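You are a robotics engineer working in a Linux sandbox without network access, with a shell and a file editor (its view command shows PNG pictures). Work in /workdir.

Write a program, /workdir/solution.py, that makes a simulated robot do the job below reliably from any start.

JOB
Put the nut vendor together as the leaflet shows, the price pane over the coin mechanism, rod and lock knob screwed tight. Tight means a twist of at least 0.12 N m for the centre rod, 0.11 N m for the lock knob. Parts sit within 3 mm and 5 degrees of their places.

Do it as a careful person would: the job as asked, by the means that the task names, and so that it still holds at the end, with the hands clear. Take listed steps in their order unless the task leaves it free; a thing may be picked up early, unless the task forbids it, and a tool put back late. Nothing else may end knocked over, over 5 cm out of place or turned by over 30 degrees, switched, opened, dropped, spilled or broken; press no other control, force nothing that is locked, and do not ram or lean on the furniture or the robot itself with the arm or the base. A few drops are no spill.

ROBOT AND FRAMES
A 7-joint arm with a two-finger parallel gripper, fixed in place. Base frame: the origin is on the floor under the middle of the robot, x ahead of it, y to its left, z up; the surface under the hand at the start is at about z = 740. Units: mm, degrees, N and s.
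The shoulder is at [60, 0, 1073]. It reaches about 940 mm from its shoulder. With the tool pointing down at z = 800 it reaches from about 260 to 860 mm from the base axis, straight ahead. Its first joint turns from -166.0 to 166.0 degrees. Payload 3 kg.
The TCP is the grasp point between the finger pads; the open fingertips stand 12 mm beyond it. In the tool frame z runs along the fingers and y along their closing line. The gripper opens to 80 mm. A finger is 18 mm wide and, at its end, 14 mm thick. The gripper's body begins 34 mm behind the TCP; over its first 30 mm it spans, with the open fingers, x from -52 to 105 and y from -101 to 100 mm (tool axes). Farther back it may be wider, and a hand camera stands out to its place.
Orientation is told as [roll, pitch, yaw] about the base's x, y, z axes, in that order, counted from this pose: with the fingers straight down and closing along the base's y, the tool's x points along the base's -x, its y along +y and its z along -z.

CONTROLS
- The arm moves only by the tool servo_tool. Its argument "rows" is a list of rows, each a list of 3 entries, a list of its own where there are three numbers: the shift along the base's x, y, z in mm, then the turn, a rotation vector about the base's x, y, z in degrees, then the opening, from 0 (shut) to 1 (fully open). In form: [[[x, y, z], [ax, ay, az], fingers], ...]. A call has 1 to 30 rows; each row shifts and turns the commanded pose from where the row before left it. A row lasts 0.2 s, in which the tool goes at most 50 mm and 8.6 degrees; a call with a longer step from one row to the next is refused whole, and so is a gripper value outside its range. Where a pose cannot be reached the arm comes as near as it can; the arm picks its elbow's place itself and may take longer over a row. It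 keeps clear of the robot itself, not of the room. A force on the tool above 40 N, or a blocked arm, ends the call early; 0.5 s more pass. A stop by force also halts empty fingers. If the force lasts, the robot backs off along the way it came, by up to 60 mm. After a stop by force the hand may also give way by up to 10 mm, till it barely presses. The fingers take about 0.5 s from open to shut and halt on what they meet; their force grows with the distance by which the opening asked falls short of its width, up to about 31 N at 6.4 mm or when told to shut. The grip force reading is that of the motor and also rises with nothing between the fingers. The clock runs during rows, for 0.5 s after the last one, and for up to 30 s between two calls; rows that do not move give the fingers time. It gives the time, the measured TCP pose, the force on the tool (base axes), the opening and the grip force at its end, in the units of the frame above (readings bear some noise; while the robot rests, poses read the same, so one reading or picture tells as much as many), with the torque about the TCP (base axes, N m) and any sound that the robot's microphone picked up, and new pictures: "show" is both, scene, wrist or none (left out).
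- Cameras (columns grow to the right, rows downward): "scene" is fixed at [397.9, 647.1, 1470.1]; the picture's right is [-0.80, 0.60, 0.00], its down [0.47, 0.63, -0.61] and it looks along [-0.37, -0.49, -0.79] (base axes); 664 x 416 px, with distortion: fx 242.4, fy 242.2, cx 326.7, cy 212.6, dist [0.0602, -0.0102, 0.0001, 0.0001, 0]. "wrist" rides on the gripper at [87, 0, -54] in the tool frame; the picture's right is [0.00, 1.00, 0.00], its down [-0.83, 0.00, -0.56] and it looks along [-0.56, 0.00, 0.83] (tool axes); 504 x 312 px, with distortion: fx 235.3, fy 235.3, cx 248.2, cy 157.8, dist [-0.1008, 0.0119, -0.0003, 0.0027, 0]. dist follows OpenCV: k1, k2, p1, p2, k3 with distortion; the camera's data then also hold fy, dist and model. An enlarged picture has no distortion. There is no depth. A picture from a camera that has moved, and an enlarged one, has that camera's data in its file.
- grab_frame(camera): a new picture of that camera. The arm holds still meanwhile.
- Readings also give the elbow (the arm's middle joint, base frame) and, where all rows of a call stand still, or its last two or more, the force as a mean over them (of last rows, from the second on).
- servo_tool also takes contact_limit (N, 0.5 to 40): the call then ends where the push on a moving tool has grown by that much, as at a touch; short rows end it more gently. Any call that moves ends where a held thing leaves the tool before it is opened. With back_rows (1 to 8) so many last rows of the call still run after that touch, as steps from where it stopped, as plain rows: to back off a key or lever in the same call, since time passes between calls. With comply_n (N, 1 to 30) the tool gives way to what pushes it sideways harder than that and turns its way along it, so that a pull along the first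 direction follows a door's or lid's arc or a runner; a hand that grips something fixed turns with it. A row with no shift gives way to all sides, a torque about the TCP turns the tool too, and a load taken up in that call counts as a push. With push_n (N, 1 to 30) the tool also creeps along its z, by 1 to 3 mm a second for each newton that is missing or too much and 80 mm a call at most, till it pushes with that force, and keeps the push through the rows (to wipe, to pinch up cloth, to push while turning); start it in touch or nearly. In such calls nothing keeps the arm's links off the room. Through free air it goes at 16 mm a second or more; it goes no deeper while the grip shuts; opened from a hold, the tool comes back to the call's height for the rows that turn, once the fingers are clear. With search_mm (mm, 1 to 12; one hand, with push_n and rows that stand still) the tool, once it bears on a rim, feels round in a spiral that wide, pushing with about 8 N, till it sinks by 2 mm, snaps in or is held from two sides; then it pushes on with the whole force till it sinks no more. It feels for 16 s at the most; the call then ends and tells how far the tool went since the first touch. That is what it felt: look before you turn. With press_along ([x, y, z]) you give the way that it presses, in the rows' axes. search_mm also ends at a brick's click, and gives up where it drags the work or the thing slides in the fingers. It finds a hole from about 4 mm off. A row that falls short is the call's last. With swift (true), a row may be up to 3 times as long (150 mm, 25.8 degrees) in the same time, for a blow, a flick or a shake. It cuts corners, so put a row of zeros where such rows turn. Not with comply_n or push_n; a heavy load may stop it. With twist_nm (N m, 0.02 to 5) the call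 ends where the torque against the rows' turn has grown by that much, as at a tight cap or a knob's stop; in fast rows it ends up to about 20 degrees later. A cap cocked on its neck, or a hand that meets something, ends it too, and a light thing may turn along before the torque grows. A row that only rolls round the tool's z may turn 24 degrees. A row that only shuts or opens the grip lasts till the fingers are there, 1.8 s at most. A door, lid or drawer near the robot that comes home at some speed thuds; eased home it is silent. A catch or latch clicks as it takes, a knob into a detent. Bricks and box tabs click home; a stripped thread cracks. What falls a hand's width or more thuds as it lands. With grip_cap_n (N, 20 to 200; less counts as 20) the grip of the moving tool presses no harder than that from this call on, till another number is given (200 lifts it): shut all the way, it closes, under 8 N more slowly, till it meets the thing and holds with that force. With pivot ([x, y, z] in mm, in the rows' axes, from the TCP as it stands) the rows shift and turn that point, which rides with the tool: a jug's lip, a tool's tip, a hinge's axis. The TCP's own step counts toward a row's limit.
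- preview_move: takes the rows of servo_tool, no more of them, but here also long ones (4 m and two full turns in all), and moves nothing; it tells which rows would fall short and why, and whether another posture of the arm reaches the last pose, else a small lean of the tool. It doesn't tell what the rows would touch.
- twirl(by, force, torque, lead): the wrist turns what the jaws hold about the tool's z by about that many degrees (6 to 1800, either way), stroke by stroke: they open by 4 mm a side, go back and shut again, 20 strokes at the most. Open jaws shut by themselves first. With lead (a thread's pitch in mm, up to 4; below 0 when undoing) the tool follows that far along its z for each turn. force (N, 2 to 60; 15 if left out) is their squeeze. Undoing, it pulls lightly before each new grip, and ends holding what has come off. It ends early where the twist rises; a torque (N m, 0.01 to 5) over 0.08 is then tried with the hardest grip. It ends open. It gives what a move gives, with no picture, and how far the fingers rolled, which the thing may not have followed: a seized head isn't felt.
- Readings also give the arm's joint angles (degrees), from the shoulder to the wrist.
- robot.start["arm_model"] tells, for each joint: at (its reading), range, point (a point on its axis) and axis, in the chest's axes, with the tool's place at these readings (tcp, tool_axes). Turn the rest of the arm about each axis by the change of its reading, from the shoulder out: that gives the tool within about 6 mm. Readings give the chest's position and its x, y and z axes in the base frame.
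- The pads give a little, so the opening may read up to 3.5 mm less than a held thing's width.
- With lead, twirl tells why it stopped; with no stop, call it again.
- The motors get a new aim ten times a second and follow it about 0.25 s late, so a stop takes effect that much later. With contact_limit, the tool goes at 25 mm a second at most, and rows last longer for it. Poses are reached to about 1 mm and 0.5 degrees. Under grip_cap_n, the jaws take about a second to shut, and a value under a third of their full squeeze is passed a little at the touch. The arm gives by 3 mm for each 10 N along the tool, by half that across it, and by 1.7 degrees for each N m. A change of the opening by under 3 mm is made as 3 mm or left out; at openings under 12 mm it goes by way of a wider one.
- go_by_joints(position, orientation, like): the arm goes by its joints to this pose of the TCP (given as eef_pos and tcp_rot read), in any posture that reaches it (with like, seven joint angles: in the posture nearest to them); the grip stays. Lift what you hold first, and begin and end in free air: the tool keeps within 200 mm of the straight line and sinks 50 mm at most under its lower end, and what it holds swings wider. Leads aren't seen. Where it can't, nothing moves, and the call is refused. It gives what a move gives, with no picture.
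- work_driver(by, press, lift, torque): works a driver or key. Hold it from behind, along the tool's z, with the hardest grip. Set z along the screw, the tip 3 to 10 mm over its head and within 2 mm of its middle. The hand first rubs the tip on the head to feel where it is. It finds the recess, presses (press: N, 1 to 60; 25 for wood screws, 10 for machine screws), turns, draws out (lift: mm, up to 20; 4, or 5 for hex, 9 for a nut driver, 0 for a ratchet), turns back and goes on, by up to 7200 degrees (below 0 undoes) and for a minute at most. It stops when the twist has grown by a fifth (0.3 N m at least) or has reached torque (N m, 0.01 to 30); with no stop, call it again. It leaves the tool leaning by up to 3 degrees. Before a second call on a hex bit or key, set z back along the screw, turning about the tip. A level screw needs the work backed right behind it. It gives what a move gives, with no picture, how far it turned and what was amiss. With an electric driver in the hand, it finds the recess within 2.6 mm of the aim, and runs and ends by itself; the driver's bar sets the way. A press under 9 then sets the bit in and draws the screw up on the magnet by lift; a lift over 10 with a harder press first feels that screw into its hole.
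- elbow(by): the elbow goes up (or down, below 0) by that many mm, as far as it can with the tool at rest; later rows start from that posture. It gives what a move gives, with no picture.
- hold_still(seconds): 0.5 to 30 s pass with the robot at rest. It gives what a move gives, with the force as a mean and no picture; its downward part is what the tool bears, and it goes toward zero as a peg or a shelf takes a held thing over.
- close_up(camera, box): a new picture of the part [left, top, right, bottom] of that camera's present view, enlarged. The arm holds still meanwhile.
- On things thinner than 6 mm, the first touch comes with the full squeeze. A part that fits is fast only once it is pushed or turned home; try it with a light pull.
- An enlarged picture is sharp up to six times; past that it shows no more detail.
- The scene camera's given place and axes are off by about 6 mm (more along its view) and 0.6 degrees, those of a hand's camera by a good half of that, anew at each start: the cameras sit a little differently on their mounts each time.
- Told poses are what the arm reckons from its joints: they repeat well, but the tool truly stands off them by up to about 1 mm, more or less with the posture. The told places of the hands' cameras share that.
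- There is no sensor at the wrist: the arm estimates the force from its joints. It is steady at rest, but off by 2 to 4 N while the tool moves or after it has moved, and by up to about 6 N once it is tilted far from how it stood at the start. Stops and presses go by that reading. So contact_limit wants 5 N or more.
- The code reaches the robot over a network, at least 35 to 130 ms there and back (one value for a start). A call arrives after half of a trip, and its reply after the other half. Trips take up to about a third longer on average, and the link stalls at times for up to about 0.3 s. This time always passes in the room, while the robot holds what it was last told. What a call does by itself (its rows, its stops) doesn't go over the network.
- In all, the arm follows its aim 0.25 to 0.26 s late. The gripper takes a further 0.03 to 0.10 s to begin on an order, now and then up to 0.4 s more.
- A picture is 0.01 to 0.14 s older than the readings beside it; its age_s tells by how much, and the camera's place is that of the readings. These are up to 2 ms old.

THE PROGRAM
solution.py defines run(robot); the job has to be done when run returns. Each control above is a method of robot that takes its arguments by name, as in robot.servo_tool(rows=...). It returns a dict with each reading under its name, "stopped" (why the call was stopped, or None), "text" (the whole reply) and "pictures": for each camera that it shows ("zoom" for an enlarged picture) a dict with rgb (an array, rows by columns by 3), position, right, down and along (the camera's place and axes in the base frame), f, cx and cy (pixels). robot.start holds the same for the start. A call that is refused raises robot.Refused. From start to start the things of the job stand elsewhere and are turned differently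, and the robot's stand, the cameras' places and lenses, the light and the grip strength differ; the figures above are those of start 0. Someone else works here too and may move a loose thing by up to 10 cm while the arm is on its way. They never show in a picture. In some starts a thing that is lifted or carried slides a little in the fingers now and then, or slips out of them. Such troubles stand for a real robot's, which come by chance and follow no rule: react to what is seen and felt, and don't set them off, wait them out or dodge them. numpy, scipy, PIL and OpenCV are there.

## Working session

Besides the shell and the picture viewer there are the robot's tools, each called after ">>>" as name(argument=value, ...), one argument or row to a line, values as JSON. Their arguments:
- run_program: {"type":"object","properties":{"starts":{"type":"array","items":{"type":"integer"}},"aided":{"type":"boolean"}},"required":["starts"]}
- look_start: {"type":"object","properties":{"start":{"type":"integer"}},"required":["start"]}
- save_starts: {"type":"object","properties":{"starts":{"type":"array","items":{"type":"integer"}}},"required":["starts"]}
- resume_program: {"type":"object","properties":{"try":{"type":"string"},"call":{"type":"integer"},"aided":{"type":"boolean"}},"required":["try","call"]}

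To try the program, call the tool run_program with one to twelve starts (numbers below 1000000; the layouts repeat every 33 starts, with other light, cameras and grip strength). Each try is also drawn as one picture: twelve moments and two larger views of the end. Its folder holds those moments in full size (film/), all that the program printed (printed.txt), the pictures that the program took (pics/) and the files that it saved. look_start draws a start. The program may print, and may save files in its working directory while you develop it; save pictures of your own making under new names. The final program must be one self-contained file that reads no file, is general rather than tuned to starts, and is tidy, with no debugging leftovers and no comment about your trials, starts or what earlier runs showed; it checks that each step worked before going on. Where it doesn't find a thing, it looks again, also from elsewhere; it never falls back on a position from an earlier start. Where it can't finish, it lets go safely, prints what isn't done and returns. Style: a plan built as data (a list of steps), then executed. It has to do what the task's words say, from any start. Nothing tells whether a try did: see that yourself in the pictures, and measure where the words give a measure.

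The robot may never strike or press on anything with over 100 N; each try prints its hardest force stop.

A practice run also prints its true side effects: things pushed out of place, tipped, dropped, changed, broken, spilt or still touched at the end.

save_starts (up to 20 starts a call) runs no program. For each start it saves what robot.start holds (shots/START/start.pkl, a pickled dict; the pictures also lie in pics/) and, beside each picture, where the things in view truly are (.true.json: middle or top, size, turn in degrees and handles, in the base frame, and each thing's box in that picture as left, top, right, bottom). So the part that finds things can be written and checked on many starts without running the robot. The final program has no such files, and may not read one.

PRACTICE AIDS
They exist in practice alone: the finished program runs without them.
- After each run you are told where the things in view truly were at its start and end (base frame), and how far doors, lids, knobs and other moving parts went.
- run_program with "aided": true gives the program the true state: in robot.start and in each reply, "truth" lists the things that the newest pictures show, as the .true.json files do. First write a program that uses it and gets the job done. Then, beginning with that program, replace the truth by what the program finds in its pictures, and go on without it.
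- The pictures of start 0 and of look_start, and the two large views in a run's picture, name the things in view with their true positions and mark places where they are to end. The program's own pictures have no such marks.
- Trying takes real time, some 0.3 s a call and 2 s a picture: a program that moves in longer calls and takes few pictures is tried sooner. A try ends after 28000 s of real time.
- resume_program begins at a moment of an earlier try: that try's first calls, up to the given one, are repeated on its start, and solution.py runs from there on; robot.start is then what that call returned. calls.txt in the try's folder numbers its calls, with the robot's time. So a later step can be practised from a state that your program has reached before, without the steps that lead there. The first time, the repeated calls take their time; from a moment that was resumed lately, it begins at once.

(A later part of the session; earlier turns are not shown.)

```bash
cd /workdir && tail -45 runs/038_start10/arm.txt; tail -35 runs/038_start10/calls.txt | cut -c1-200; cat runs/038_start10/printed.txt; cat dev/tail.py dev/t_job.py dev/off.py dev/dry.py
```

```text
377 756.5 release/move servo_tool 1 at[566.8, 221.0, 937.7] rot[-0.4, -8.0, 45.1] q[30, 9, -7, 132, 7, 32, -27] F[-1.5, 0.0, 3.5] M[-0.01, -0.03, -0.07] w13.8 joints allow a turn about the tool's z of: [150.0, -180.0]
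378 757.4 let_go/fingers servo_tool 1 at[566.8, 221.0, 937.7] rot[-0.4, -8.0, 45.1] q[30, 9, -7, 132, 7, 32, -27] F[-1.3, -0.1, 3.3] M[-0.01, -0.05, -0.07] w22.7 joints allow a turn about the tool's z of: [150.0, -180.0]
379 760.0 shift/move servo_tool 10 at[566.0, 221.2, 982.8] rot[-0.4, -8.0, 45.1] q[30, 4, -7, 130, 5, 39, -26] F[-1.1, 0.4, -0.3] M[-0.21, -0.22, -0.08] w22.7 joints allow a turn about the tool's z of: [140.0, -180.0]
381 764.3 approach/travel servo_tool 17 at[880.5, 41.3, 898.9] rot[0.3, -16.0, 34.8] q[5, 57, -6, 60, 18, 51, -42] F[1.6, 1.7, 1.3] M[-0.39, 0.05, 0.11] w25.7 joints allow a turn about the tool's z of: [170.0, -180.0]
383 767.2 take/close_on servo_tool 9 at[880.2, 42.3, 854.6] rot[-0.2, -16.2, 34.5] q[7, 60, -8, 60, 21, 47, -44] F[-0.3, -0.5, 2.6] M[-0.19, -0.14, -0.05] w25.7 joints allow a turn about the tool's z of: [170.0, -180.0]
384 768.2 close_on/fingers servo_tool 1 at[880.3, 42.2, 853.8] rot[-0.2, -16.2, 34.5] q[7, 60, -8, 60, 21, 47, -44] F[-0.3, -0.7, 2.7] M[-0.21, -0.17, -0.12] w13.6 joints allow a turn about the tool's z of: [170.0, -180.0]
386 770.2 shift/move servo_tool 7 at[880.3, 42.2, 879.0] rot[-0.2, -16.2, 34.5] q[7, 58, -8, 61, 20, 49, -43] F[1.1, -0.6, -1.0] M[-0.04, 0.18, 0.11] w13.6 joints allow a turn about the tool's z of: [170.0, -180.0]
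387 776.8 insert/travel servo_tool 29 at[493.3, 303.2, 982.6] rot[0.5, -15.8, 44.8] q[35, -2, 0, 140, 7, 26, -16] F[0.4, -1.0, 2.3] M[-0.02, 0.1, 0.0] w13.6 joints allow a turn about the tool's z of: [130.0, -190.0]
390 779.3 g/insert servo_tool 4 at[488.9, 297.7, 966.9] rot[0.5, -15.8, 44.7] q[35, -1, 0, 142, 8, 24, -17] F[-1.1, -0.3, 2.4] M[-0.15, -0.13, -0.02] w13.6 joints allow a turn about the tool's z of: [130.0, -190.0]
393 781.2 insert/move servo_tool 2 at[488.7, 297.0, 956.7] rot[0.4, -15.3, 44.8] q[35, 0, 0, 142, 8, 23, -17] F[-0.3, 1.0, 2.5] M[-0.23, -0.05, -0.16] w13.6 joints allow a turn about the tool's z of: [130.0, -190.0]
394 782.4 g/land servo_tool 3 at[488.9, 297.9, 957.9] rot[0.4, -15.3, 44.3] q[35, 0, 0, 142, 8, 23, -16] F[-0.2, 0.7, 1.9] M[-0.26, -0.05, -0.11] w13.6 joints allow a turn about the tool's z of: [130.0, -190.0]
395 784.9 g/insert servo_tool 10 at[489.3, 297.8, 937.7] rot[0.4, -15.4, 44.3] q[35, 3, 0, 142, 8, 20, -17] F[-0.6, 0.9, 5.8] M[-0.26, 0.08, -0.01] w13.6 joints allow a turn about the tool's z of: [130.0, -190.0]
396 785.7 release/move servo_tool 1 at[488.7, 298.0, 937.8] rot[0.3, -15.4, 44.3] q[35, 3, 0, 143, 8, 20, -17] F[0.4, 0.3, 2.7] M[-0.29, -0.04, 0.02] w13.6 joints allow a turn about the tool's z of: [130.0, -190.0]
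397 786.6 let_go/fingers servo_tool 1 at[488.7, 298.1, 937.8] rot[0.3, -15.4, 44.3] q[35, 3, 0, 143, 8, 20, -17] F[-0.3, 1.0, 2.3] M[-0.25, 0.0, 0.0] w22.6 joints allow a turn about the tool's z of: [130.0, -190.0]
398 789.2 shift/move servo_tool 10 at[488.1, 297.7, 982.2] rot[0.3, -15.4, 44.3] q[34, -3, 0, 141, 6, 26, -15] F[-1.4, 0.7, -0.2] M[-0.21, -0.08, -0.07] w22.6 joints allow a turn about the tool's z of: [130.0, -190.0]
400 793.4 approach/travel servo_tool 16 at[715.9, 289.1, 899.5] rot[3.0, -22.1, 87.7] q[21, 39, -1, 90, 30, 50, -88] F[-3.6, -1.0, 33.0] M[-0.3, 1.83, 0.14] w17.6 joints allow a turn about the tool's z of: [220.0, -160.0]
401 796.0 g/unwind servo_tool 10 at[607.5, 243.1, 1141.9] rot[0.1, -22.0, 88.7] q[20, 2, -2, 108, 23, 64, -80] F[-0.1, 1.3, 2.0] M[-0.36, -0.07, 0.14] w17.6 joints allow a turn about the tool's z of: [190.0, -120.0]
402 797.2 g/unwind go_by_joints 0 at[609.0, 241.8, 1160.5] rot[3.0, -22.0, 67.5] q[21, 0, -2, 110, 22, 60, -58] F[0.7, 2.8, 0.7] M[-0.51, 0.13, -0.04] w17.6 
403 800.6 approach/travel servo_tool 14 at[716.2, 289.2, 899.4] rot[2.7, -22.4, 87.8] q[18, 38, 3, 90, 27, 48, -86] F[-4.2, -1.8, 33.0] M[-0.19, 1.91, 0.23] w17.6 joints allow a turn about the tool's z of: [220.0, -160.0]
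404 801.5 recover/fingers servo_tool 1 at[716.2, 289.0, 899.1] rot[3.0, -22.3, 87.7] q[18, 39, 2, 90, 27, 49, -86] F[-3.2, -2.7, 32.7] M[-0.14, 2.03, 0.22] w27.6 joints allow a turn about the tool's z of: [220.0, -160.0]
405 804.1 recover/move servo_tool 10 at[714.8, 291.3, 926.0] rot[-0.1, -22.1, 88.8] q[18, 35, 2, 93, 26, 47, -86] F[-0.4, 1.0, -1.4] M[-0.13, -0.16, -0.02] w27.6 joints allow a turn about the tool's z of: [220.0, -160.0]
406 808.3 overlook/travel servo_tool 18 at[558.2, 292.0, 1076.6] rot[0.2, 21.8, 30.4] q[35, 19, -6, 89, 2, 94, -1] F[0.8, -0.4, 2.3] M[-0.23, -0.13, 0.01] w27.6 joints allow a turn about the tool's z of: [120.0, -210.0]
408 813.4 approach/travel servo_tool 19 at[715.1, 289.7, 902.9] rot[0.2, -21.9, 88.3] q[19, 37, 2, 93, 27, 45, -87] F[-0.7, 0.2, 1.7] M[-0.14, -0.01, 0.13] w17.6 joints allow a turn about the tool's z of: [220.0, -160.0] | stopped in row 19: the force on the tool passed its limit at 46 N (the readings are from after the stop); the commanded pose is now the measured one
409 814.3 recover/fingers servo_tool 1 at[715.1, 289.8, 903.2] rot[0.1, -21.9, 88.4] q[19, 37, 2, 93, 27, 45, -87] F[-0.9, 0.2, 0.8] M[-0.21, -0.08, 0.17] w27.6 joints allow a turn about the tool's z of: [220.0, -160.0]
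410 816.9 recover/move servo_tool 10 at[714.5, 290.6, 948.0] rot[0.1, -21.9, 88.4] q[19, 33, 2, 92, 26, 49, -84] F[-0.5, 1.2, -0.8] M[-0.16, -0.18, 0.03] w27.6 joints allow a turn about the tool's z of: [210.0, -160.0]
411 821.1 overlook/travel servo_tool 18 at[557.7, 293.9, 1077.6] rot[-0.1, 22.0, 30.8] q[36, 20, -6, 89, 2, 94, -2] F[0.8, -0.3, 0.6] M[-0.18, 0.06, 0.09] w27.6 joints allow a turn about the tool's z of: [120.0, -210.0]
413 826.2 approach/travel servo_tool 19 at[714.1, 292.0, 904.0] rot[0.1, -21.9, 88.6] q[18, 37, 3, 93, 26, 45, -86] F[-0.2, 0.9, 3.0] M[-0.35, -0.04, 0.16] w17.6 joints allow a turn about the tool's z of: [220.0, -160.0] | stopped in row 19: the force on the tool passed its limit at 40 N (the readings are from after the stop); the commanded pose is now the measured one
414 827.1 recover/fingers servo_tool 1 at[714.0, 291.9, 904.0] rot[0.2, -21.9, 88.5] q[18, 37, 3, 93, 26, 45, -86] F[-0.2, 1.1, 1.7] M[-0.33, -0.11, 0.15] w27.6 joints allow a turn about the tool's z of: [220.0, -160.0]
415 829.7 recover/move servo_tool 10 at[714.6, 291.7, 949.6] rot[0.1, -21.9, 88.6] q[18, 33, 3, 92, 25, 49, -84] F[0.6, -0.9, -0.6] M[0.06, 0.13, 0.1] w27.6 joints allow a turn about the tool's z of: [210.0, -160.0]
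416 833.9 overlook/travel servo_tool 18 at[557.9, 292.7, 1077.6] rot[-0.3, 22.2, 30.5] q[35, 20, -5, 88, 1, 94, -1] F[-0.3, 0.6, 1.3] M[-0.24, -0.16, 0.02] w27.6 joints allow a turn about the tool's z of: [120.0, -210.0]
418 839.0 approach/travel servo_tool 19 at[716.3, 289.8, 900.1] rot[2.5, -22.3, 87.6] q[16, 38, 5, 91, 26, 48, -85] F[-2.5, -0.8, 32.9] M[-0.44, 1.93, 0.19] w17.6 joints allow a turn about the tool's z of: [220.0, -160.0]
419 841.5 g/unwind servo_tool 10 at[607.9, 243.5, 1141.1] rot[-0.2, -22.1, 88.4] q[16, 2, 3, 109, 23, 63, -79] F[-1.2, 1.5, 1.0] M[-0.38, -0.27, -0.07] w17.6 joints allow a turn about the tool's z of: [190.0, -130.0]
420 842.8 g/unwind go_by_joints 0 at[609.1, 242.2, 1160.5] rot[2.6, -22.2, 67.8] q[16, -1, 3, 110, 22, 59, -58] F[-1.1, 0.5, -0.1] M[-0.4, 0.02, 0.07] w17.6 
421 846.4 approach/travel servo_tool 14 at[715.5, 289.3, 899.4] rot[2.8, -22.4, 87.8] q[15, 39, 6, 91, 25, 48, -85] F[-0.6, -1.9, 33.4] M[-0.24, 2.35, 0.15] w17.6 joints allow a turn about the tool's z of: [220.0, -160.0]
422 847.1 recover/fingers servo_tool 1 at[716.5, 289.2, 899.3] rot[2.9, -22.5, 87.9] q[15, 39, 6, 90, 25, 48, -85] F[-0.9, -2.0, 33.9] M[-0.32, 2.38, 0.13] w27.6 joints allow a turn about the tool's z of: [220.0, -160.0]
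423 849.7 recover/move servo_tool 10 at[714.0, 290.7, 925.4] rot[-0.1, -22.1, 88.5] q[15, 35, 6, 93, 24, 46, -84] F[0.5, 0.6, -1.2] M[-0.12, -0.01, -0.12] w27.6 joints allow a turn about the tool's z of: [220.0, -160.0]
424 853.9 overlook/travel servo_tool 18 at[558.2, 292.8, 1077.3] rot[0.2, 21.9, 30.4] q[32, 19, -2, 89, 1, 94, 0] F[-0.3, 0.7, 1.1] M[-0.26, -0.16, 0.12] w27.6 joints allow a turn about the tool's z of: [120.0, -210.0]
426 859.0 approach/travel servo_tool 19 at[716.3, 289.4, 900.1] rot[2.6, -22.2, 87.8] q[14, 39, 7, 91, 23, 48, -84] F[-2.0, 0.2, 31.5] M[-0.51, 1.98, 0.13] w17.6 joints allow a turn about the tool's z of: [220.0, -160.0]
427 861.5 g/unwind servo_tool 10 at[607.9, 244.0, 1141.8] rot[-0.1, -22.0, 88.6] q[13, 2, 6, 108, 23, 63, -79] F[0.1, 0.7, 0.5] M[-0.28, -0.04, -0.12] w17.6 joints allow a turn about the tool's z of: [190.0, -130.0]
428 862.8 g/unwind go_by_joints 0 at[608.5, 242.3, 1160.0] rot[2.6, -22.4, 67.7] q[13, -1, 6, 111, 22, 59, -58] F[-1.0, -0.1, 0.6] M[-0.21, -0.03, 0.06] w17.6 
429 866.2 approach/travel servo_tool 14 at[714.6, 290.7, 902.9] rot[0.4, -22.1, 88.6] q[12, 37, 10, 93, 21, 44, -84] F[-0.4, 1.7, 3.7] M[-0.41, 0.09, -0.07] w17.6 joints allow a turn about the tool's z of: [220.0, -160.0] | stopped in row 14: the force on the tool passed its limit at 57 N (the readings are from after the stop); the commanded pose is now the measured one
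430 867.2 recover/fingers servo_tool 1 at[715.0, 291.4, 902.9] rot[0.5, -22.0, 88.6] q[12, 38, 10, 93, 21, 44, -84] F[-1.0, 1.1, 2.0] M[-0.34, -0.06, 0.03] w27.6 joints allow a turn about the tool's z of: [220.0, -160.0]
431 869.7 recover/move servo_tool 10 at[715.6, 290.7, 948.4] rot[0.3, -22.0, 88.6] q[12, 34, 10, 92, 20, 48, -82] F[-2.2, -0.1, 0.0] M[-0.23, -0.25, 0.05] w27.6 joints allow a turn about the tool's z of: [210.0, -160.0]
432 873.7 shift/move servo_tool 11 at[715.3, 290.5, 1033.4] rot[0.3, -22.0, 88.6] q[11, 28, 10, 88, 19, 57, -78] F[-1.1, 0.1, 0.9] M[-0.14, -0.16, -0.05] w27.6 joints allow a turn about the tool's z of: [210.0, -160.0]
433 877.5 run/travel servo_tool 15 at[405.0, 201.0, 1151.8] rot[0.0, -5.0, 30.6] q[13, -33, 14, 139, 9, 69, -8] F[0.4, 0.1, 1.3] M[-0.19, -0.09, -0.01] w27.6 joints allow a turn about the tool's z of: [120.0, -260.0]
400 793.4 s servo_tool
401 796.0 s servo_tool
402 797.2 s go_by_joints
403 800.6 s servo_tool
404 801.5 s servo_tool
405 804.1 s servo_tool
406 808.3 s servo_tool
407 808.4 s close_up
408 813.4 s servo_tool
409 814.3 s servo_tool
410 816.9 s servo_tool
411 821.1 s servo_tool
412 821.2 s close_up
413 826.2 s servo_tool
414 827.1 s servo_tool
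415 829.7 s servo_tool
416 833.9 s servo_tool
417 834.0 s close_up
418 839.0 s servo_tool
419 841.5 s servo_tool
420 842.8 s go_by_joints
421 846.4 s servo_tool
422 847.1 s servo_tool
423 849.7 s servo_tool
424 853.9 s servo_tool
425 854.0 s close_up
426 859.0 s servo_tool
427 861.5 s servo_tool
428 862.8 s go_by_joints
429 866.2 s servo_tool
430 867.2 s servo_tool
431 869.7 s servo_tool
432 873.7 s servo_tool
433 877.5 s servo_tool
434 877.5 s close_up
TROUBLE the arm was stopped on its way (stopped in row 5: the held thing left 
TROUBLE the arm cannot get to its goal
TROUBLE the arm was stopped on its way (stopped in row 19: the force on the to
TROUBLE the arm was stopped on its way (stopped in row 19: the force on the to
TROUBLE the arm cannot get to its goal
TROUBLE the arm was stopped on its way (stopped in row 14: the force on the to
GAVE UP at step 8 the arm was stopped on its way (stopped in row 14: the force on the tool passed its limit at 57 N (the readings are from after the stop); the commanded pose is now the measured one)


# ================================================================ DEV ONLY
import pickle as _pickle, sys as _sys, os as _os, time as _time
_LOG=[]; _T0=_time.time()
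def _draw(view,items,others=(),text=None,scale=1):
    im=cv2.resize(np.ascontiguousarray(view.rgb[:,:,::-1]),None,fx=scale,fy=scale,interpolation=cv2.INTER_CUBIC)
    for shape,T in items:
        p,t=view.visible(shape,T,others)
        if not len(p): continue
        at,n=view.lines(T,p,t); off,st=view.edges_near(at,n,1.5)
        for a,o,s in zip(at,off,st):
            q=((a+0.5)*scale-0.5)*16
            cv2.circle(im,(int(q[0]),int(q[1])),10,(0,255,0) if abs(o)<0.9 and s>0.2 else (255,0,255),-1,cv2.LINE_AA,4)
    if text: cv2.putText(im,text,(3,14),0,0.5,(0,255,255),1)
    return im
def _names(): return {id(v.shape):k for k,v in globals().items() if isinstance(v,Kind) and k!='PRICE_PANE'}|{id(v):'='+k for k,v in globals().items() if isinstance(v,Shape)}
def _items(items):
    n=_names(); return [(n[id(s)],T.copy()) for s,T in items if id(s) in n]
class _Robot:
    def __init__(s,r): s._r=r; s.start=r.start; s.Refused=r.Refused; s.n=0; s.npic=0; s.clock=0
    def __getattr__(s,name):
        f=getattr(s._r,name)
        def g(**k):
            s.n+=1
            try: r=f(**k)
            except s.Refused as e: log('   REFUSED',name,str(e)[:300]); raise
            s.clock=r.get('clock',s.clock)
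            if name!='close_up' and 'eef_pos' in r:
                extra=[l for l in r['text'].split('\n') if ':' not in l or l.split(':')[0] not in ('clock','eef_pos','tcp_rot','force','mean force','moment','width','finger_force','joint angles','elbow','chest position','chest axes','stops so far')]
                with open('arm.txt','a') as f_: f_.write(f"{s.n} {r['clock']} {_sys._getframe(3).f_code.co_name}/{_sys._getframe(2).f_code.co_name} {name} {len(k.get('rows',()))} at{r['eef_pos']} rot{r['tcp_rot']} q{np.round(r['joint angles']).astype(int).tolist()} F{r['force']} M{r['moment']} w{r['width']} {' | '.join(extra)[:300]}\n")
            if r.get('stopped'): log(f'   #{s.n} stop:',r['stopped'][:70])
            if name=='close_up': s.npic+=1; s.last=r['pictures']['zoom']
            return r
        return g
VERBOSE=True
_lastview=[None]
_pic=Bench.picture
def _picture(self,*a,**k):
    v=_pic(self,*a,**k); v.n=self.robot.n; _lastview[0]=v
    with open('log.pkl','ab') as f: _pickle.dump(dict(n=v.n,pic=self.robot.last,T=self.arm.pose,w=self.arm.width,mount=self.mount,by=_sys._getframe(1).f_code.co_name),f)
    return v
Bench.picture=_picture
def _note(tag,views,shape,prior,others,r,**more):
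    name=_names().get(id(shape),'?'); v=views[0]; d=r.pose[:3,3]-prior[:3,3]
    txt=f"{v.n} {tag} {name} {r.share:.2f}/{r.points}"
    log('   ',txt,'at',r.pose[:3,3].round(1),round(yaw_of(r.pose),1),'d',d.round(2),turn_between(prior,r.pose).round(1))
    _os.makedirs('dbg',exist_ok=True); cv2.imwrite(f'dbg/{v.n:04d}_{tag}_{name.strip("=")}.jpg',_draw(v,[(shape,r.pose)],others,txt),[1,92])
    with open('fits.pkl','ab') as f: _pickle.dump(dict(n=[v.n for v in views],tag=tag,name=name,prior=prior,others=_items(others),pose=r.pose,share=r.share,points=r.points,**more),f)
_match,_fit=match,fit; _depth=[0]
def match(view,kind,rough,span,others=(),**k):
    _depth[0]+=1
    try: r=_match(view,kind,rough,span,others,**k)
    finally: _depth[0]-=1
    _note(_sys._getframe(1).f_code.co_name,[view],kind.shape,rough,others,r,span=span,k=k); return r
def fit(views,shape,prior,slack,others=(),**k):
    r=_fit(views,shape,prior,slack,others,**k)
    if not _depth[0] and _sys._getframe(1).f_code.co_name not in ('look_at_part','look_at_pane'): _note(_sys._getframe(1).f_code.co_name,views,shape,prior,others,r,slack=slack,k=k)
    return r
np.set_printoptions(suppress=True,linewidth=200)

_slip=Fitter.look_in_hand
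def _look_in_hand(self,*a):
    prior=self.arm.pose@self.in_hand; _slip(self,*a); T=self.arm.pose@self.in_hand; v=_lastview[0]; o=self.others(self.held)
    p,t=v.visible(self.held.shape,T,o); sh=0
    if len(p): off,st=v.edges_near(*v.lines(T,p,t),1.5); sh=np.mean((abs(off)<0.9)&(st>0.2))
    _note('inhand',[v],self.held.shape,prior,o,Fit(T,sh,len(p)),tool=self.arm.pose)
Fitter.look_in_hand=_look_in_hand
def log(*a):
    with open('log.txt','a') as f: print(*a,file=f)
def _wrap(cls,name,show):
    f=getattr(cls,name)
    def g(self,*a,**k):
        r=f(self,*a,**k); t=show(self,a,r)
        if t: log(f'  #{self.robot.n} {name}',t)
        return r
    setattr(cls,name,g)
_wrap(Fitter,'approach',lambda b,a,g: g and f"cost {g.cost:.1f} at{g.grip.at} tilt {np.degrees(np.arcsin(g.tool[2,0])):.0f} skew {g.grip.skew} tw {twist(a[0].pose@g.pick):.0f}>{twist(a[1].pose@pose(yaw=g.turn)@g.tool):.0f} st {stretch(a[0].pose@g.pick):.0f} early {g.early}")
_wrap(Fitter,'take',lambda b,a,r: f"width {b.gripped} F{b.arm.force}")
_wrap(Fitter,'insert',lambda b,a,r: f"{'JAM ' if r>2.5 else ''}left {r:.1f} off{a[3]} F{b.arm.force}")
_wrap(Fitter,'sits',lambda b,a,r: str(r))
_wrap(Bench,'seek',lambda b,a,r: f"SEEK {a[0].kind.name} {a[0].middle.round(0)}")
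_wrap(Bench,'unwind',lambda b,a,r: str(np.round(b.arm.joints)))
_wrap(Fitter,'set_aside',lambda b,a,r: f"ASIDE {a[0].kind.name} {r} {a[0].middle.round()}")
_wrap(Fitter,'slide_rack',lambda b,a,r: f"SLIDE {(inv(a[0].root.first)@a[0].root.pose)[:2,3].round(1)} {yaw_of(inv(a[0].root.first)@a[0].root.pose):.1f}")
_wrap(Fitter,'mouth',lambda b,a,r: b.held.shape.clear and f"{(inv(a[0].pose)@r)[:2,3].round(2)} {yaw_of(inv(a[0].pose)@r):.2f}")
_wrap(Arm,'land',lambda b,a,r: str(b.error(*a[:2]).round(2)))
_wrap(Fitter,'plain_behind',lambda b,a,r: None)
_wrap(Arm,'twirl',lambda b,a,r: f"{r} rolled {b.reply.get('fingers rolled')} at {b.at}")
_ti=Trouble.__init__
def _tinit(self,msg): _ti(self,msg); log('TROUBLE',msg); print('TROUBLE',msg[:70])
Trouble.__init__=_tinit
_se=View.strip_end
def _strip_end(v,point,across,*a):
    e=_se(v,point,across,*a); s=(e-point)@unit(np.cross(point-v.eye,across)); im=np.ascontiguousarray(v.rgb[:,:,::-1]).copy()
    for q,c in ((point,(0,0,255)),(e,(0,255,255))):
        for y in (-3,3): cv2.circle(im,tuple(np.round(v.project(q+y*across)).astype(int).tolist()),2,c,-1)
    cv2.putText(im,f'{v.n} {s:.2f}',(3,14),0,0.5,(0,255,255),1); _os.makedirs('dbg',exist_ok=True); cv2.imwrite(f'dbg/{v.n:04d}_end.jpg',im); log('    end',v.n,round(s,2)); return e
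View.strip_end=_strip_end
def _save(b,k):
    ix={id(t):i for i,t in enumerate(b.things)}; names={id(v):n for n,v in globals().items() if isinstance(v,Kind)}
    d=dict(things=[(names[id(t.kind)],t.pose,ix.get(id(t.carrier))) for t in b.things],levels=[t.level for t in b.things],firsts=[t.first for t in b.things],mount=b.mount,camera=b.camera,lens=b.lens,
           aim=b.arm.aim,opening=b.arm.opening,table=b.chart.table,n=b.robot.n,k=k)
    _pickle.dump(d,open(f'state{k}.pkl','wb'))
def _restore(robot):
    "resume: /workdir/resume.txt holds the path of a state file"
    d=_pickle.load(open(open('/workdir/resume.txt').read().strip(),'rb'))
    r=_Robot(robot); r.n=d['n']; rep=r.hold_still(seconds=0.5)
    r.start=dict(rep,pictures=dict(wrist=d['lens'])); b=Fitter(r)
    b.things=[Thing(globals()[n],T) for n,T,_ in d['things']]
    for t,(_,_,c) in zip(b.things,d['things']): t.carrier=None if c is None else b.things[c]
    for t,z in zip(b.things,d.get('levels') or [t.pose[2,3] for t in b.things]): t.level=z
    for t,T in zip(b.things,d.get('firsts',())): t.first=T
    b.mount=d['mount']; b.camera=d['camera']; b.arm.aim=d['aim']; b.arm.opening=d['opening']
    b.chart=Chart([],d['table']); return b,d['k']
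def run(robot):
    b=None
    try:
        if robot.start.get('clock',0)<0.5:
            b=Fitter(_Robot(robot)); b.take_stock(); k0=0
            log('mount',b.mount[:3,3].round(2),turn_between(np.eye(4),b.mount).round(2))
        else: b,k0=_restore(robot)
        for k in range(k0,min(len(PLAN),int(open('/workdir/last.txt').read()))):
            _save(b,k); log(f'STEP {k} {PLAN[k].kind.name} after call {b.robot.n} clock {b.robot.clock:.0f} real {_time.time()-_T0:.0f}')
            b.do(PLAN[k],PLAN[k+1:])
        _save(b,k+1); print('END after call',b.robot.n,'real',round(_time.time()-_T0))
    except Trouble as e: print('GAVE UP at step',k if b.chart and 'k' in dir() else None,e)
    b.stand_clear()
    try:
        t=b.all(BODY)[0]
        b.travel(within_reach(b.aimed(t.middle+(0,0,60),430,0,-5))); cv2.imwrite('end.png',b.picture(np.vstack([t.corners,t.corners+(0,0,120)]),5).rgb[:,:,::-1])
    except Exception as e: print('no end view',e)
exec(open('/workdir/dev/core.py').read())
for _f in ('p6_grasp','p7_job'): exec(open(f'/workdir/dev/{_f}.py').read())
import time
def state(path):
    d=pickle.load(open(path,'rb')); b=Fitter.__new__(Fitter)
    b.things=[Thing(globals()[n],T) for n,T,_ in d['things']]
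    for t,(_,_,c) in zip(b.things,d['things']): t.carrier=None if c is None else b.things[c]
    for t,z in zip(b.things,d.get('levels') or [t.pose[2,3] for t in b.things]): t.level=z
    b.held=None; b.mount=d['mount']; b.camera=d['camera']; b.chart=Chart([],d['table']); return b
def tilt_of(g): return round(np.degrees(np.arcsin(g.tool[2,0])))
# dry run of the planner: no robot, parts jump to their targets
exec(open('/workdir/dev/synth.py').read().split("if __name__")[0])
class Dry(Fitter):
    def approach(s,part,target,shunned): return choose_grasp(part.kind,part.pose,target.pose,target.entry,s.others(part),shunned)
    def bring(s,part,target,shunned):
        g=s.approach(part,target,shunned)
        if g:
            if not target.base: s.notes.append(f'aside:{part.kind.name.split()[-1]}@{s.k}/{tilt_of(g)}'+(f'/sk{g.grip.skew}' if g.grip not in GRIPS[part.kind.name] else ''))
            elif abs(tilt_of(g))>34: s.notes.append(f'{part.kind.name.split()[-1]}/{tilt_of(g)}')
            part.pose,part.carrier,part.level=target.pose@pose(yaw=g.turn),target.base,target.level
        return g is not None
    def sits(s,part,target): return True
    def screw(s,part,thread,target): part.pose=shifted(part.pose,-thread.depth*UP)
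    def persist(s,action,target): return action()
    def slide_rack(s,handle,barred,steps):
        rack=handle.carrier; goal=s.better_place(handle,barred,steps)
        if goal is not None: d=inv(rack.first)@goal; s.notes.append(f'slide@{s.k}{d[:2,3].round()}{yaw_of(d):.0f}'); s.relocate(rack,goal)
def dry(b,k0=0):
    b.__class__=Dry; b.notes=[]; t0=time.time()
    try:
        for b.k in range(k0,len(PLAN)): b.do(PLAN[b.k],PLAN[b.k+1:])
    except Trouble as e:
        b.notes.append(f'FAIL@{b.k} r{[round(radius(t.middle)) for t in b.all(PLAN[b.k].kind) if t.root.kind is not BODY]}')
    return ' '.join(b.notes)+f' [{time.time()-t0:.0f}s]'
if __name__=='__main__':
    for a in sys.argv[1:]:
        print(a,dry(synth(int(a[1:])) if a[0]=='s' else state(S[int(a)])),flush=True)
```

View /workdir/runs/038_start10/end.png

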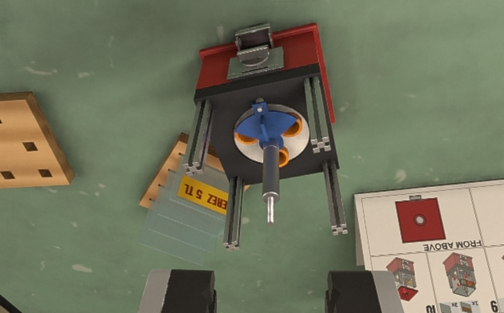

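```bash
cd /workdir && cat dev/p1_geom.py; sed -n 1,125p dev/p3_parts.py
```

```text
import contextlib
import functools
import itertools
from collections import namedtuple

import cv2
import numpy as np
from scipy.spatial.transform import Rotation

TABLE = 740.0
UP = np.array([0.0, 0.0, 1.0])


# ---------------------------------------------------------------- poses

def pose(x=0.0, y=0.0, z=0.0, yaw=0.0):
    c, s = np.cos(np.radians(yaw)), np.sin(np.radians(yaw))
    return np.array([[c, -s, 0, x], [s, c, 0, y], [0, 0, 1, z], [0, 0, 0, 1.0]])


def frame(rot=np.eye(3), at=(0, 0, 0)):
    T = np.eye(4)
    T[:3, :3], T[:3, 3] = rot, at
    return T


def turn(vector):
    return Rotation.from_rotvec(np.asarray(vector, float), degrees=True).as_matrix()


def turn_between(A, B):
    """Rotation vector (degrees, base axes) that takes pose A's axes to pose B's."""
    return Rotation.from_matrix(B[:3, :3] @ A[:3, :3].T).as_rotvec(degrees=True)


def inv(T):
    return np.linalg.inv(T)


def apply(T, points):
    return np.asarray(points, float) @ T[:3, :3].T + T[:3, 3]


def shifted(T, by):
    return frame(T[:3, :3], T[:3, 3] + by)


def nudged(T, step, about):
    """T shifted by step[:3] and turned by step[3:] (degrees) about a point."""
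    R = turn(step[3:])
    return frame(R @ T[:3, :3], about + R @ (T[:3, 3] - about) + step[:3])


def upright(T, z):
    """T standing level at the height z."""
    return pose(T[0, 3], T[1, 3], z, yaw_of(T))


def yaw_of(T):
    return np.degrees(np.arctan2(T[1, 0] - T[0, 1], T[0, 0] + T[1, 1]))


def lean_of(T):
    return np.degrees(np.arccos(np.clip(T[2, 2], -1, 1)))


def wrap(angle, period=360.0):
    return (angle + period / 2) % period - period / 2


def norm(v):
    return np.linalg.norm(v, axis=-1)


def unit(v):
    return v / np.maximum(norm(v), 1e-9)[..., None]


# ---------------------------------------------------------------- shapes

class Prism:
    """An upright prism, round or with a convex outline; a hole if cut."""

    def __init__(self, z0, z1, outline=None, centre=None, radius=None, cut=False, edges="tbs"):
        self.z0, self.z1, self.cut, self.edges = z0, z1, cut, edges
        self.outline, self.centre, self.radius = outline, centre, radius
        if outline is not None:
            side = unit(np.roll(outline, -1, 0) - outline)
            self.normals = np.c_[side[:, 1], -side[:, 0]]
            self.offsets = (self.normals * outline).sum(1)
        else:
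            angles = np.arange(16) * np.pi / 8
            outline = centre + radius * np.c_[np.cos(angles), np.sin(angles)]
        self.corners = np.array([(x, y, z) for x, y in outline for z in (z0, z1)])
        self.low, self.high = self.corners.min(0), self.corners.max(0)

    def holds(self, p):
        inside = (p[:, 2] >= self.z0) & (p[:, 2] <= self.z1)
        q = p[inside, :2]
        if self.outline is None:
            inside[inside] = ((q - self.centre) ** 2).sum(1) <= self.radius ** 2
        else:
            inside[inside] = (q @ self.normals.T <= self.offsets).all(1)
        return inside

    def samples(self, gap, edges):
        """Points and directions along the top (t), bottom (b) and upright (s) edges."""
        def line(a, b):
            n = min(int(norm(b - a) / gap + 0.937), 70 if a[2] == b[2] else 40)
            share = (np.arange(n) + 0.5)[:, None] / max(n, 1)
            return np.c_[a + share * (b - a), np.tile(unit(b - a), (n, 1))]

        out = [np.zeros((0, 6))]
        for z in [z for key, z in (("t", self.z1), ("b", self.z0)) if key in edges]:
            if self.outline is None:
                n = max(16, int(2 * np.pi * self.radius / gap + 0.437))
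                a = (np.arange(n) + 0.5) * 2 * np.pi / n
                ring = self.centre + self.radius * np.c_[np.cos(a), np.sin(a)]
                out.append(np.c_[ring, np.full(n, z), -np.sin(a), np.cos(a), np.zeros(n)])
            else:
                out += [line(np.r_[a, z], np.r_[b, z]) for a, b in zip(self.outline, np.roll(self.outline, -1, 0))]
        if self.outline is not None and "s" in edges:
            out += [line(np.r_[a, self.z0], np.r_[a, self.z1]) for a in self.outline]
        return np.vstack(out)


def block(x0, x1, y0, y1, z0, z1, **more):
    (x0, x1), (y0, y1) = sorted((x0, x1)), sorted((y0, y1))
    return Prism(z0, z1, outline=np.array([[x0, y0], [x1, y0], [x1, y1], [x0, y1]], float), **more)


def square(side, z0, z1, x=0.0, y=0.0, **more):
    return block(x - side / 2, x + side / 2, y - side / 2, y + side / 2, z0, z1, **more)


def disc(diameter, z0, z1, x=0.0, y=0.0, **more):
    return Prism(z0, z1, centre=np.array([x, y], float), radius=diameter / 2, **more)


class Shape:
    """Prisms added and cut in their order, with the outer edges that a picture can show."""

    def __init__(self, prisms, gap=2.0, clear=False):
        self.prisms, self.gap, self.clear = prisms, gap, clear
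        self.lows, self.highs = np.array([(p.low, p.high) for p in prisms if not p.cut]).transpose(1, 0, 2)
        self.low, self.high = self.lows.min(0), self.highs.max(0)
        self.middle = (self.low + self.high) / 2
        self.corners = np.array(list(itertools.product(*zip(self.low, self.high))))
        self.points, self.tangents, self.outward = self.outer([p.samples(gap, p.edges) for p in prisms])
        self.rims = self.outer([p.samples(max(gap, 2.5), "t") for p in prisms])[0]

    def outer(self, samples):
        """Those edge samples that lie on a convex edge: their points, directions and outward normals."""
        p, t = np.hsplit(np.vstack(samples), 2)
        a = unit(np.cross(t, np.where(np.abs(t[:, 2:]) > 0.5, [0.8, 0.6, 0], UP)))
        angles = np.radians(np.arange(16) * 22.5 + 11)[:, None, None]
        ring = np.cos(angles) * a + np.sin(angles) * np.cross(t, a)
        filled = self.holds((p + 0.2 * ring).reshape(-1, 3)).reshape(16, -1)
        kept = (filled.sum(0) > 0) & (filled.sum(0) < 7)
        return p[kept], t[kept], -unit((ring * filled[..., None]).sum(0))[kept]

    def holds(self, p):
        inside = np.zeros(len(p), bool)
        near = np.flatnonzero(((p >= self.low - 1) & (p <= self.high + 1)).all(1))
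        for prism in self.prisms if len(near) else ():
            inside[near[prism.holds(p[near])]] = not prism.cut
        return inside

    def distance(self, points):
        """The least distance from the points to the boxes round the solid pieces; below 0 inside."""
        beyond = np.maximum(self.lows - points[:, None], points[:, None] - self.highs)
        return (norm(np.maximum(beyond, 0)) + np.minimum(beyond.max(-1), 0)).min()

    def edges_from(self, eye):
        """The edges, with the flanks of round pieces as seen from the eye (own axes)."""
        out = [np.c_[self.points, self.tangents, self.outward]]
        for c in self.prisms:
            if c.outline is None and not c.cut and "s" in c.edges:
                d = eye[:2] - c.centre
                if norm(d) > 2 * c.radius:
                    n = int((c.z1 - c.z0) / self.gap + 0.937)
                    z = c.z0 + (np.arange(n) + 0.5) / n * (c.z1 - c.z0)
                    for side in (-1, 1):
                        a = np.arctan2(d[1], d[0]) + side * np.arccos(c.radius / norm(d))
                        r = np.array([np.cos(a), np.sin(a)])
                        out.append(np.c_[np.tile(c.centre + c.radius * r, (n, 1)), z, np.tile(np.r_[UP, r, 0], (n, 1))])
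        out = np.vstack(out)
        return out[:, :3], out[:, 3:6], out[:, 6:]

    def hides(self, points, eye):
        """Which of the points this shape hides from the eye (own axes)."""
        hidden = np.zeros(len(points), bool)
        ray = unit(eye - points)
        ray[np.abs(ray) < 1e-9] = 1e-9
        a, b = (self.low - points) / ray, (self.high - points) / ray
        near = np.maximum(np.minimum(a, b).max(1), 0)
        far = np.minimum(np.maximum(a, b).min(1), norm(eye - points))
        through = np.flatnonzero(far > near)
        if len(through) and not self.clear:
            steps = np.r_[0.1, 0.5, 1.0, np.arange(1.8, (far - near)[through].max(), 1.6)]
            along = near[through, None] + steps
            rows, cols = np.nonzero(along < far[through, None])
            hit = self.holds(points[through[rows]] + along[rows, cols, None] * ray[through[rows]])
            hidden[through[rows[hit]]] = True
        return hidden


# ---------------------------------------------------------------- the parts
# Each part's origin is on its underside; its front is its -y.

def body_shape():
    return Shape([square(141, 0, 8, edges=""), square(130.3, 8, 84.5, edges="ts"), square(120.1, 12, 84.5, cut=True, edges="t"),
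                  block(-25.15, 25.15, -65.15, -60.05, 39.3, 84.5, cut=True),
                  block(-24, 24, -85, -65, 8, 34, edges=""), block(-60, 60, 12.4, 15.4, 12, 22, edges="t"),
                  disc(12, 12, 112.3), disc(6, 112.3, 128, edges="s")])


def mechanism_shape():
    return Shape([block(-29.85, 29.85, -6.05, -3.25, 0, 44, edges="ts"), block(-24.4, 24.4, -3.25, 2.5, 0, 44, edges="ts"),
                  block(-24.4, 24.4, 2.5, 3.3, 0, 35.8, edges=""), block(-29.85, 29.85, 3.3, 6.05, 0, 35.8, edges="ts"),
                  block(-18.5, 18.5, 6.05, 17.6, 0.5, 33), block(-16.3, 16.3, -19.5, -9.2, 13, 19.5, edges="t")], 1.2)


def drawer_shape():
    return Shape([block(-57.7, 57.7, -20.15, 20.15, 0, 49.8, edges="t"),
                  block(-55.4, 55.4, -17.8, 17.8, 2, 49.8, cut=True, edges="t"), block(-1.9, 1.9, -17.3, 17.3, 2, 69.7)])


def deck_shape():
    return Shape([square(118, 0, 6.7, edges=""), square(130, 6.7, 26.8), disc(84.2, 10.9, 26.8, cut=True),
                  *[square(14.6, 10.9, 26.8, x, y, cut=True, edges="t") for x, y in CORNERS],
                  disc(12.8, 0, 10.9, cut=True, edges="t"), disc(20.6, 0, 10.9, 0, -27, cut=True, edges="t"),
                  disc(8, 26.8, 35, 0, -47), disc(4, 35, 42.5, 0, -47)])


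def wheel_shape():
    return Shape([disc(81.7, 0, 13.7), disc(21.5, 13.7, 23.8), disc(13, 0, 23.8, cut=True, edges="t"),
                  *[disc(22.9, 0, 13.7, x, y, cut=True, edges="t") for x, y in POCKETS]], 1.5)


def sleeve_shape():
    return Shape([disc(22.1, 0, 12.1), disc(27.1, 12.1, 20.2), disc(21, 12.1, 20.2, cut=True, edges="t")], 1.0)


def cover_shape():
    arc = np.radians(np.linspace(-54.2, 54.2, 13) - 90)
    return Shape([disc(25.8, 0, 2.7), Prism(0, 2.7, np.vstack([[0, 0], 41 * np.c_[np.cos(arc), np.sin(arc)]]), edges="t"),
                  block(-6.9, 6.9, -52, -40, 0, 2.7), block(-1.75, 1.75, -38.6, -17.4, 2.7, 19.6),
                  disc(7.1, 0, 2.7, cut=True, edges="t"), disc(5, 0, 2.7, 0, -47, cut=True, edges="t")], 1.0)


def rod_shape():
    return Shape([disc(16, 0, 79), disc(5.9, 79, 110, edges="s")], 1.0)


def post_shape():
    return Shape([square(5.8, 0, 110, edges="t"),
                  *[square(4.8, 0, 110, x, y) for x in (-4.5, 4.5) for y in (-4.5, 4.5)]], 0.6)


def pane_shape():
    return Shape([block(-51, 51, -1.5, 1.5, 0, 93)], clear=True)


def lid_shape():
    return Shape([square(132.9, 0, 10), disc(39.3, 10, 21.5), disc(7.4, 0, 21.5, cut=True, edges="t")])


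def knob_shape():
    return Shape([disc(27.5, 0, 17, edges=""), disc(22, 17, 19.1, edges="t")], 0.7)


def post_rack_shape():
    return Shape([block(-55, 55, -75, 75, 0, 19.6), square(18, 5, 19.6, *ROD_HOLE, cut=True, edges="t"),
                  *[square(16.4, 5, 19.6, x, y, cut=True, edges="t") for x, y in POST_HOLES]])


def pane_rack_shape():
    return Shape([block(-62, 62, -75, 75, 0, 19.6),
                  *[block(-53, 53, y - 2.25, y + 2.25, 5, 19.6, cut=True, edges="t") for y in SLOTS]])


def leaflet_shape():
    """The leaning leaflet and its easel, as steps that begin at its lower edge."""
    return Shape([block(-220, 220, 0.5 * z - 10, 190, z, z + 15) for z in range(0, 270, 15)], 8.0)


CORNERS = [(x, y) for x in (-54.6, 54.6) for y in (-54.6, 54.6)]
POCKETS = [(26.3 * np.cos(a), 26.3 * np.sin(a)) for a in np.radians([90, 210, 330])]
POST_HOLES = [(x, y) for x in (-28, 28) for y in (0, 50)]
ROD_HOLE = (0, -50)
SLOTS = (-54, -18, 18, 54)
CHAMFER = 2.0

# period: the turn after which the part looks the same (0 if round)
# patch: the width, length, middle's y and height of the coloured patch that it shows from above
Kind = namedtuple("Kind", "name shape period colour patch enough", defaults=(None, None, 0.5))

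BODY = Kind("body", body_shape(), 360, "red", (130, 130, 0, 84))
MECHANISM = Kind("coin mechanism", mechanism_shape(), 360, "grey", (56, 26, 2, 33))
DRAWER = Kind("coin drawer", drawer_shape(), 180, "dark", (116, 40, 0, 50))
DECK = Kind("deck", deck_shape(), 360, "dark", (130, 130, 0, 27))
WHEEL = Kind("wheel", wheel_shape(), 120, "white", (74, 74, 0, 14))
SLEEVE = Kind("sleeve", sleeve_shape(), 0, "orange", (24, 24, 0, 18))
COVER = Kind("chute cover", cover_shape(), 360, "blue", (44, 44, -22, 3))
ROD = Kind("centre rod", rod_shape(), 0)
POST = Kind("post", post_shape(), 90)
PANE = Kind("clear pane", pane_shape(), 180)
PRICE_PANE = PANE._replace(name="price pane")
LID = Kind("lid", lid_shape(), 90, "red", (133, 133, 0, 9))
KNOB = Kind("lock knob", knob_shape(), 0, "grey", (24, 24, 0, 18), 0.7)
POST_RACK = Kind("post rack", post_rack_shape(), 360, "wood", (110, 150, 0, 19))
PANE_RACK = Kind("pane rack", pane_rack_shape(), 180, "wood", (124, 150, 0, 19))
LEAFLET = Kind("leaflet", leaflet_shape(), 360)


@functools.lru_cache(maxsize=None)
def finger_shape(opening, pads=True):
    """Both fingers in the tool's frame."""
    pieces = ((11, 27, -34, -11), (10, 20, -11, -5), (9, 14.5, -5, 11.5))[:3 if pads else 2]
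    return Shape([block(-half, half, side * opening / 2, side * (opening / 2 + thick), z0, z1)
                  for side in (-1, 1) for half, thick, z0, z1 in pieces], 3.0)


PALM = Shape([block(-23, 23, -101, 101, -64, -34), block(-32, 32, -104, 104, -100, -64), block(-46, 46, -104, 104, -160, -100),
              block(-52, -23, -23, 23, -90, -34), block(23, 106, -18, 18, -100, -38)], 12.0)
```

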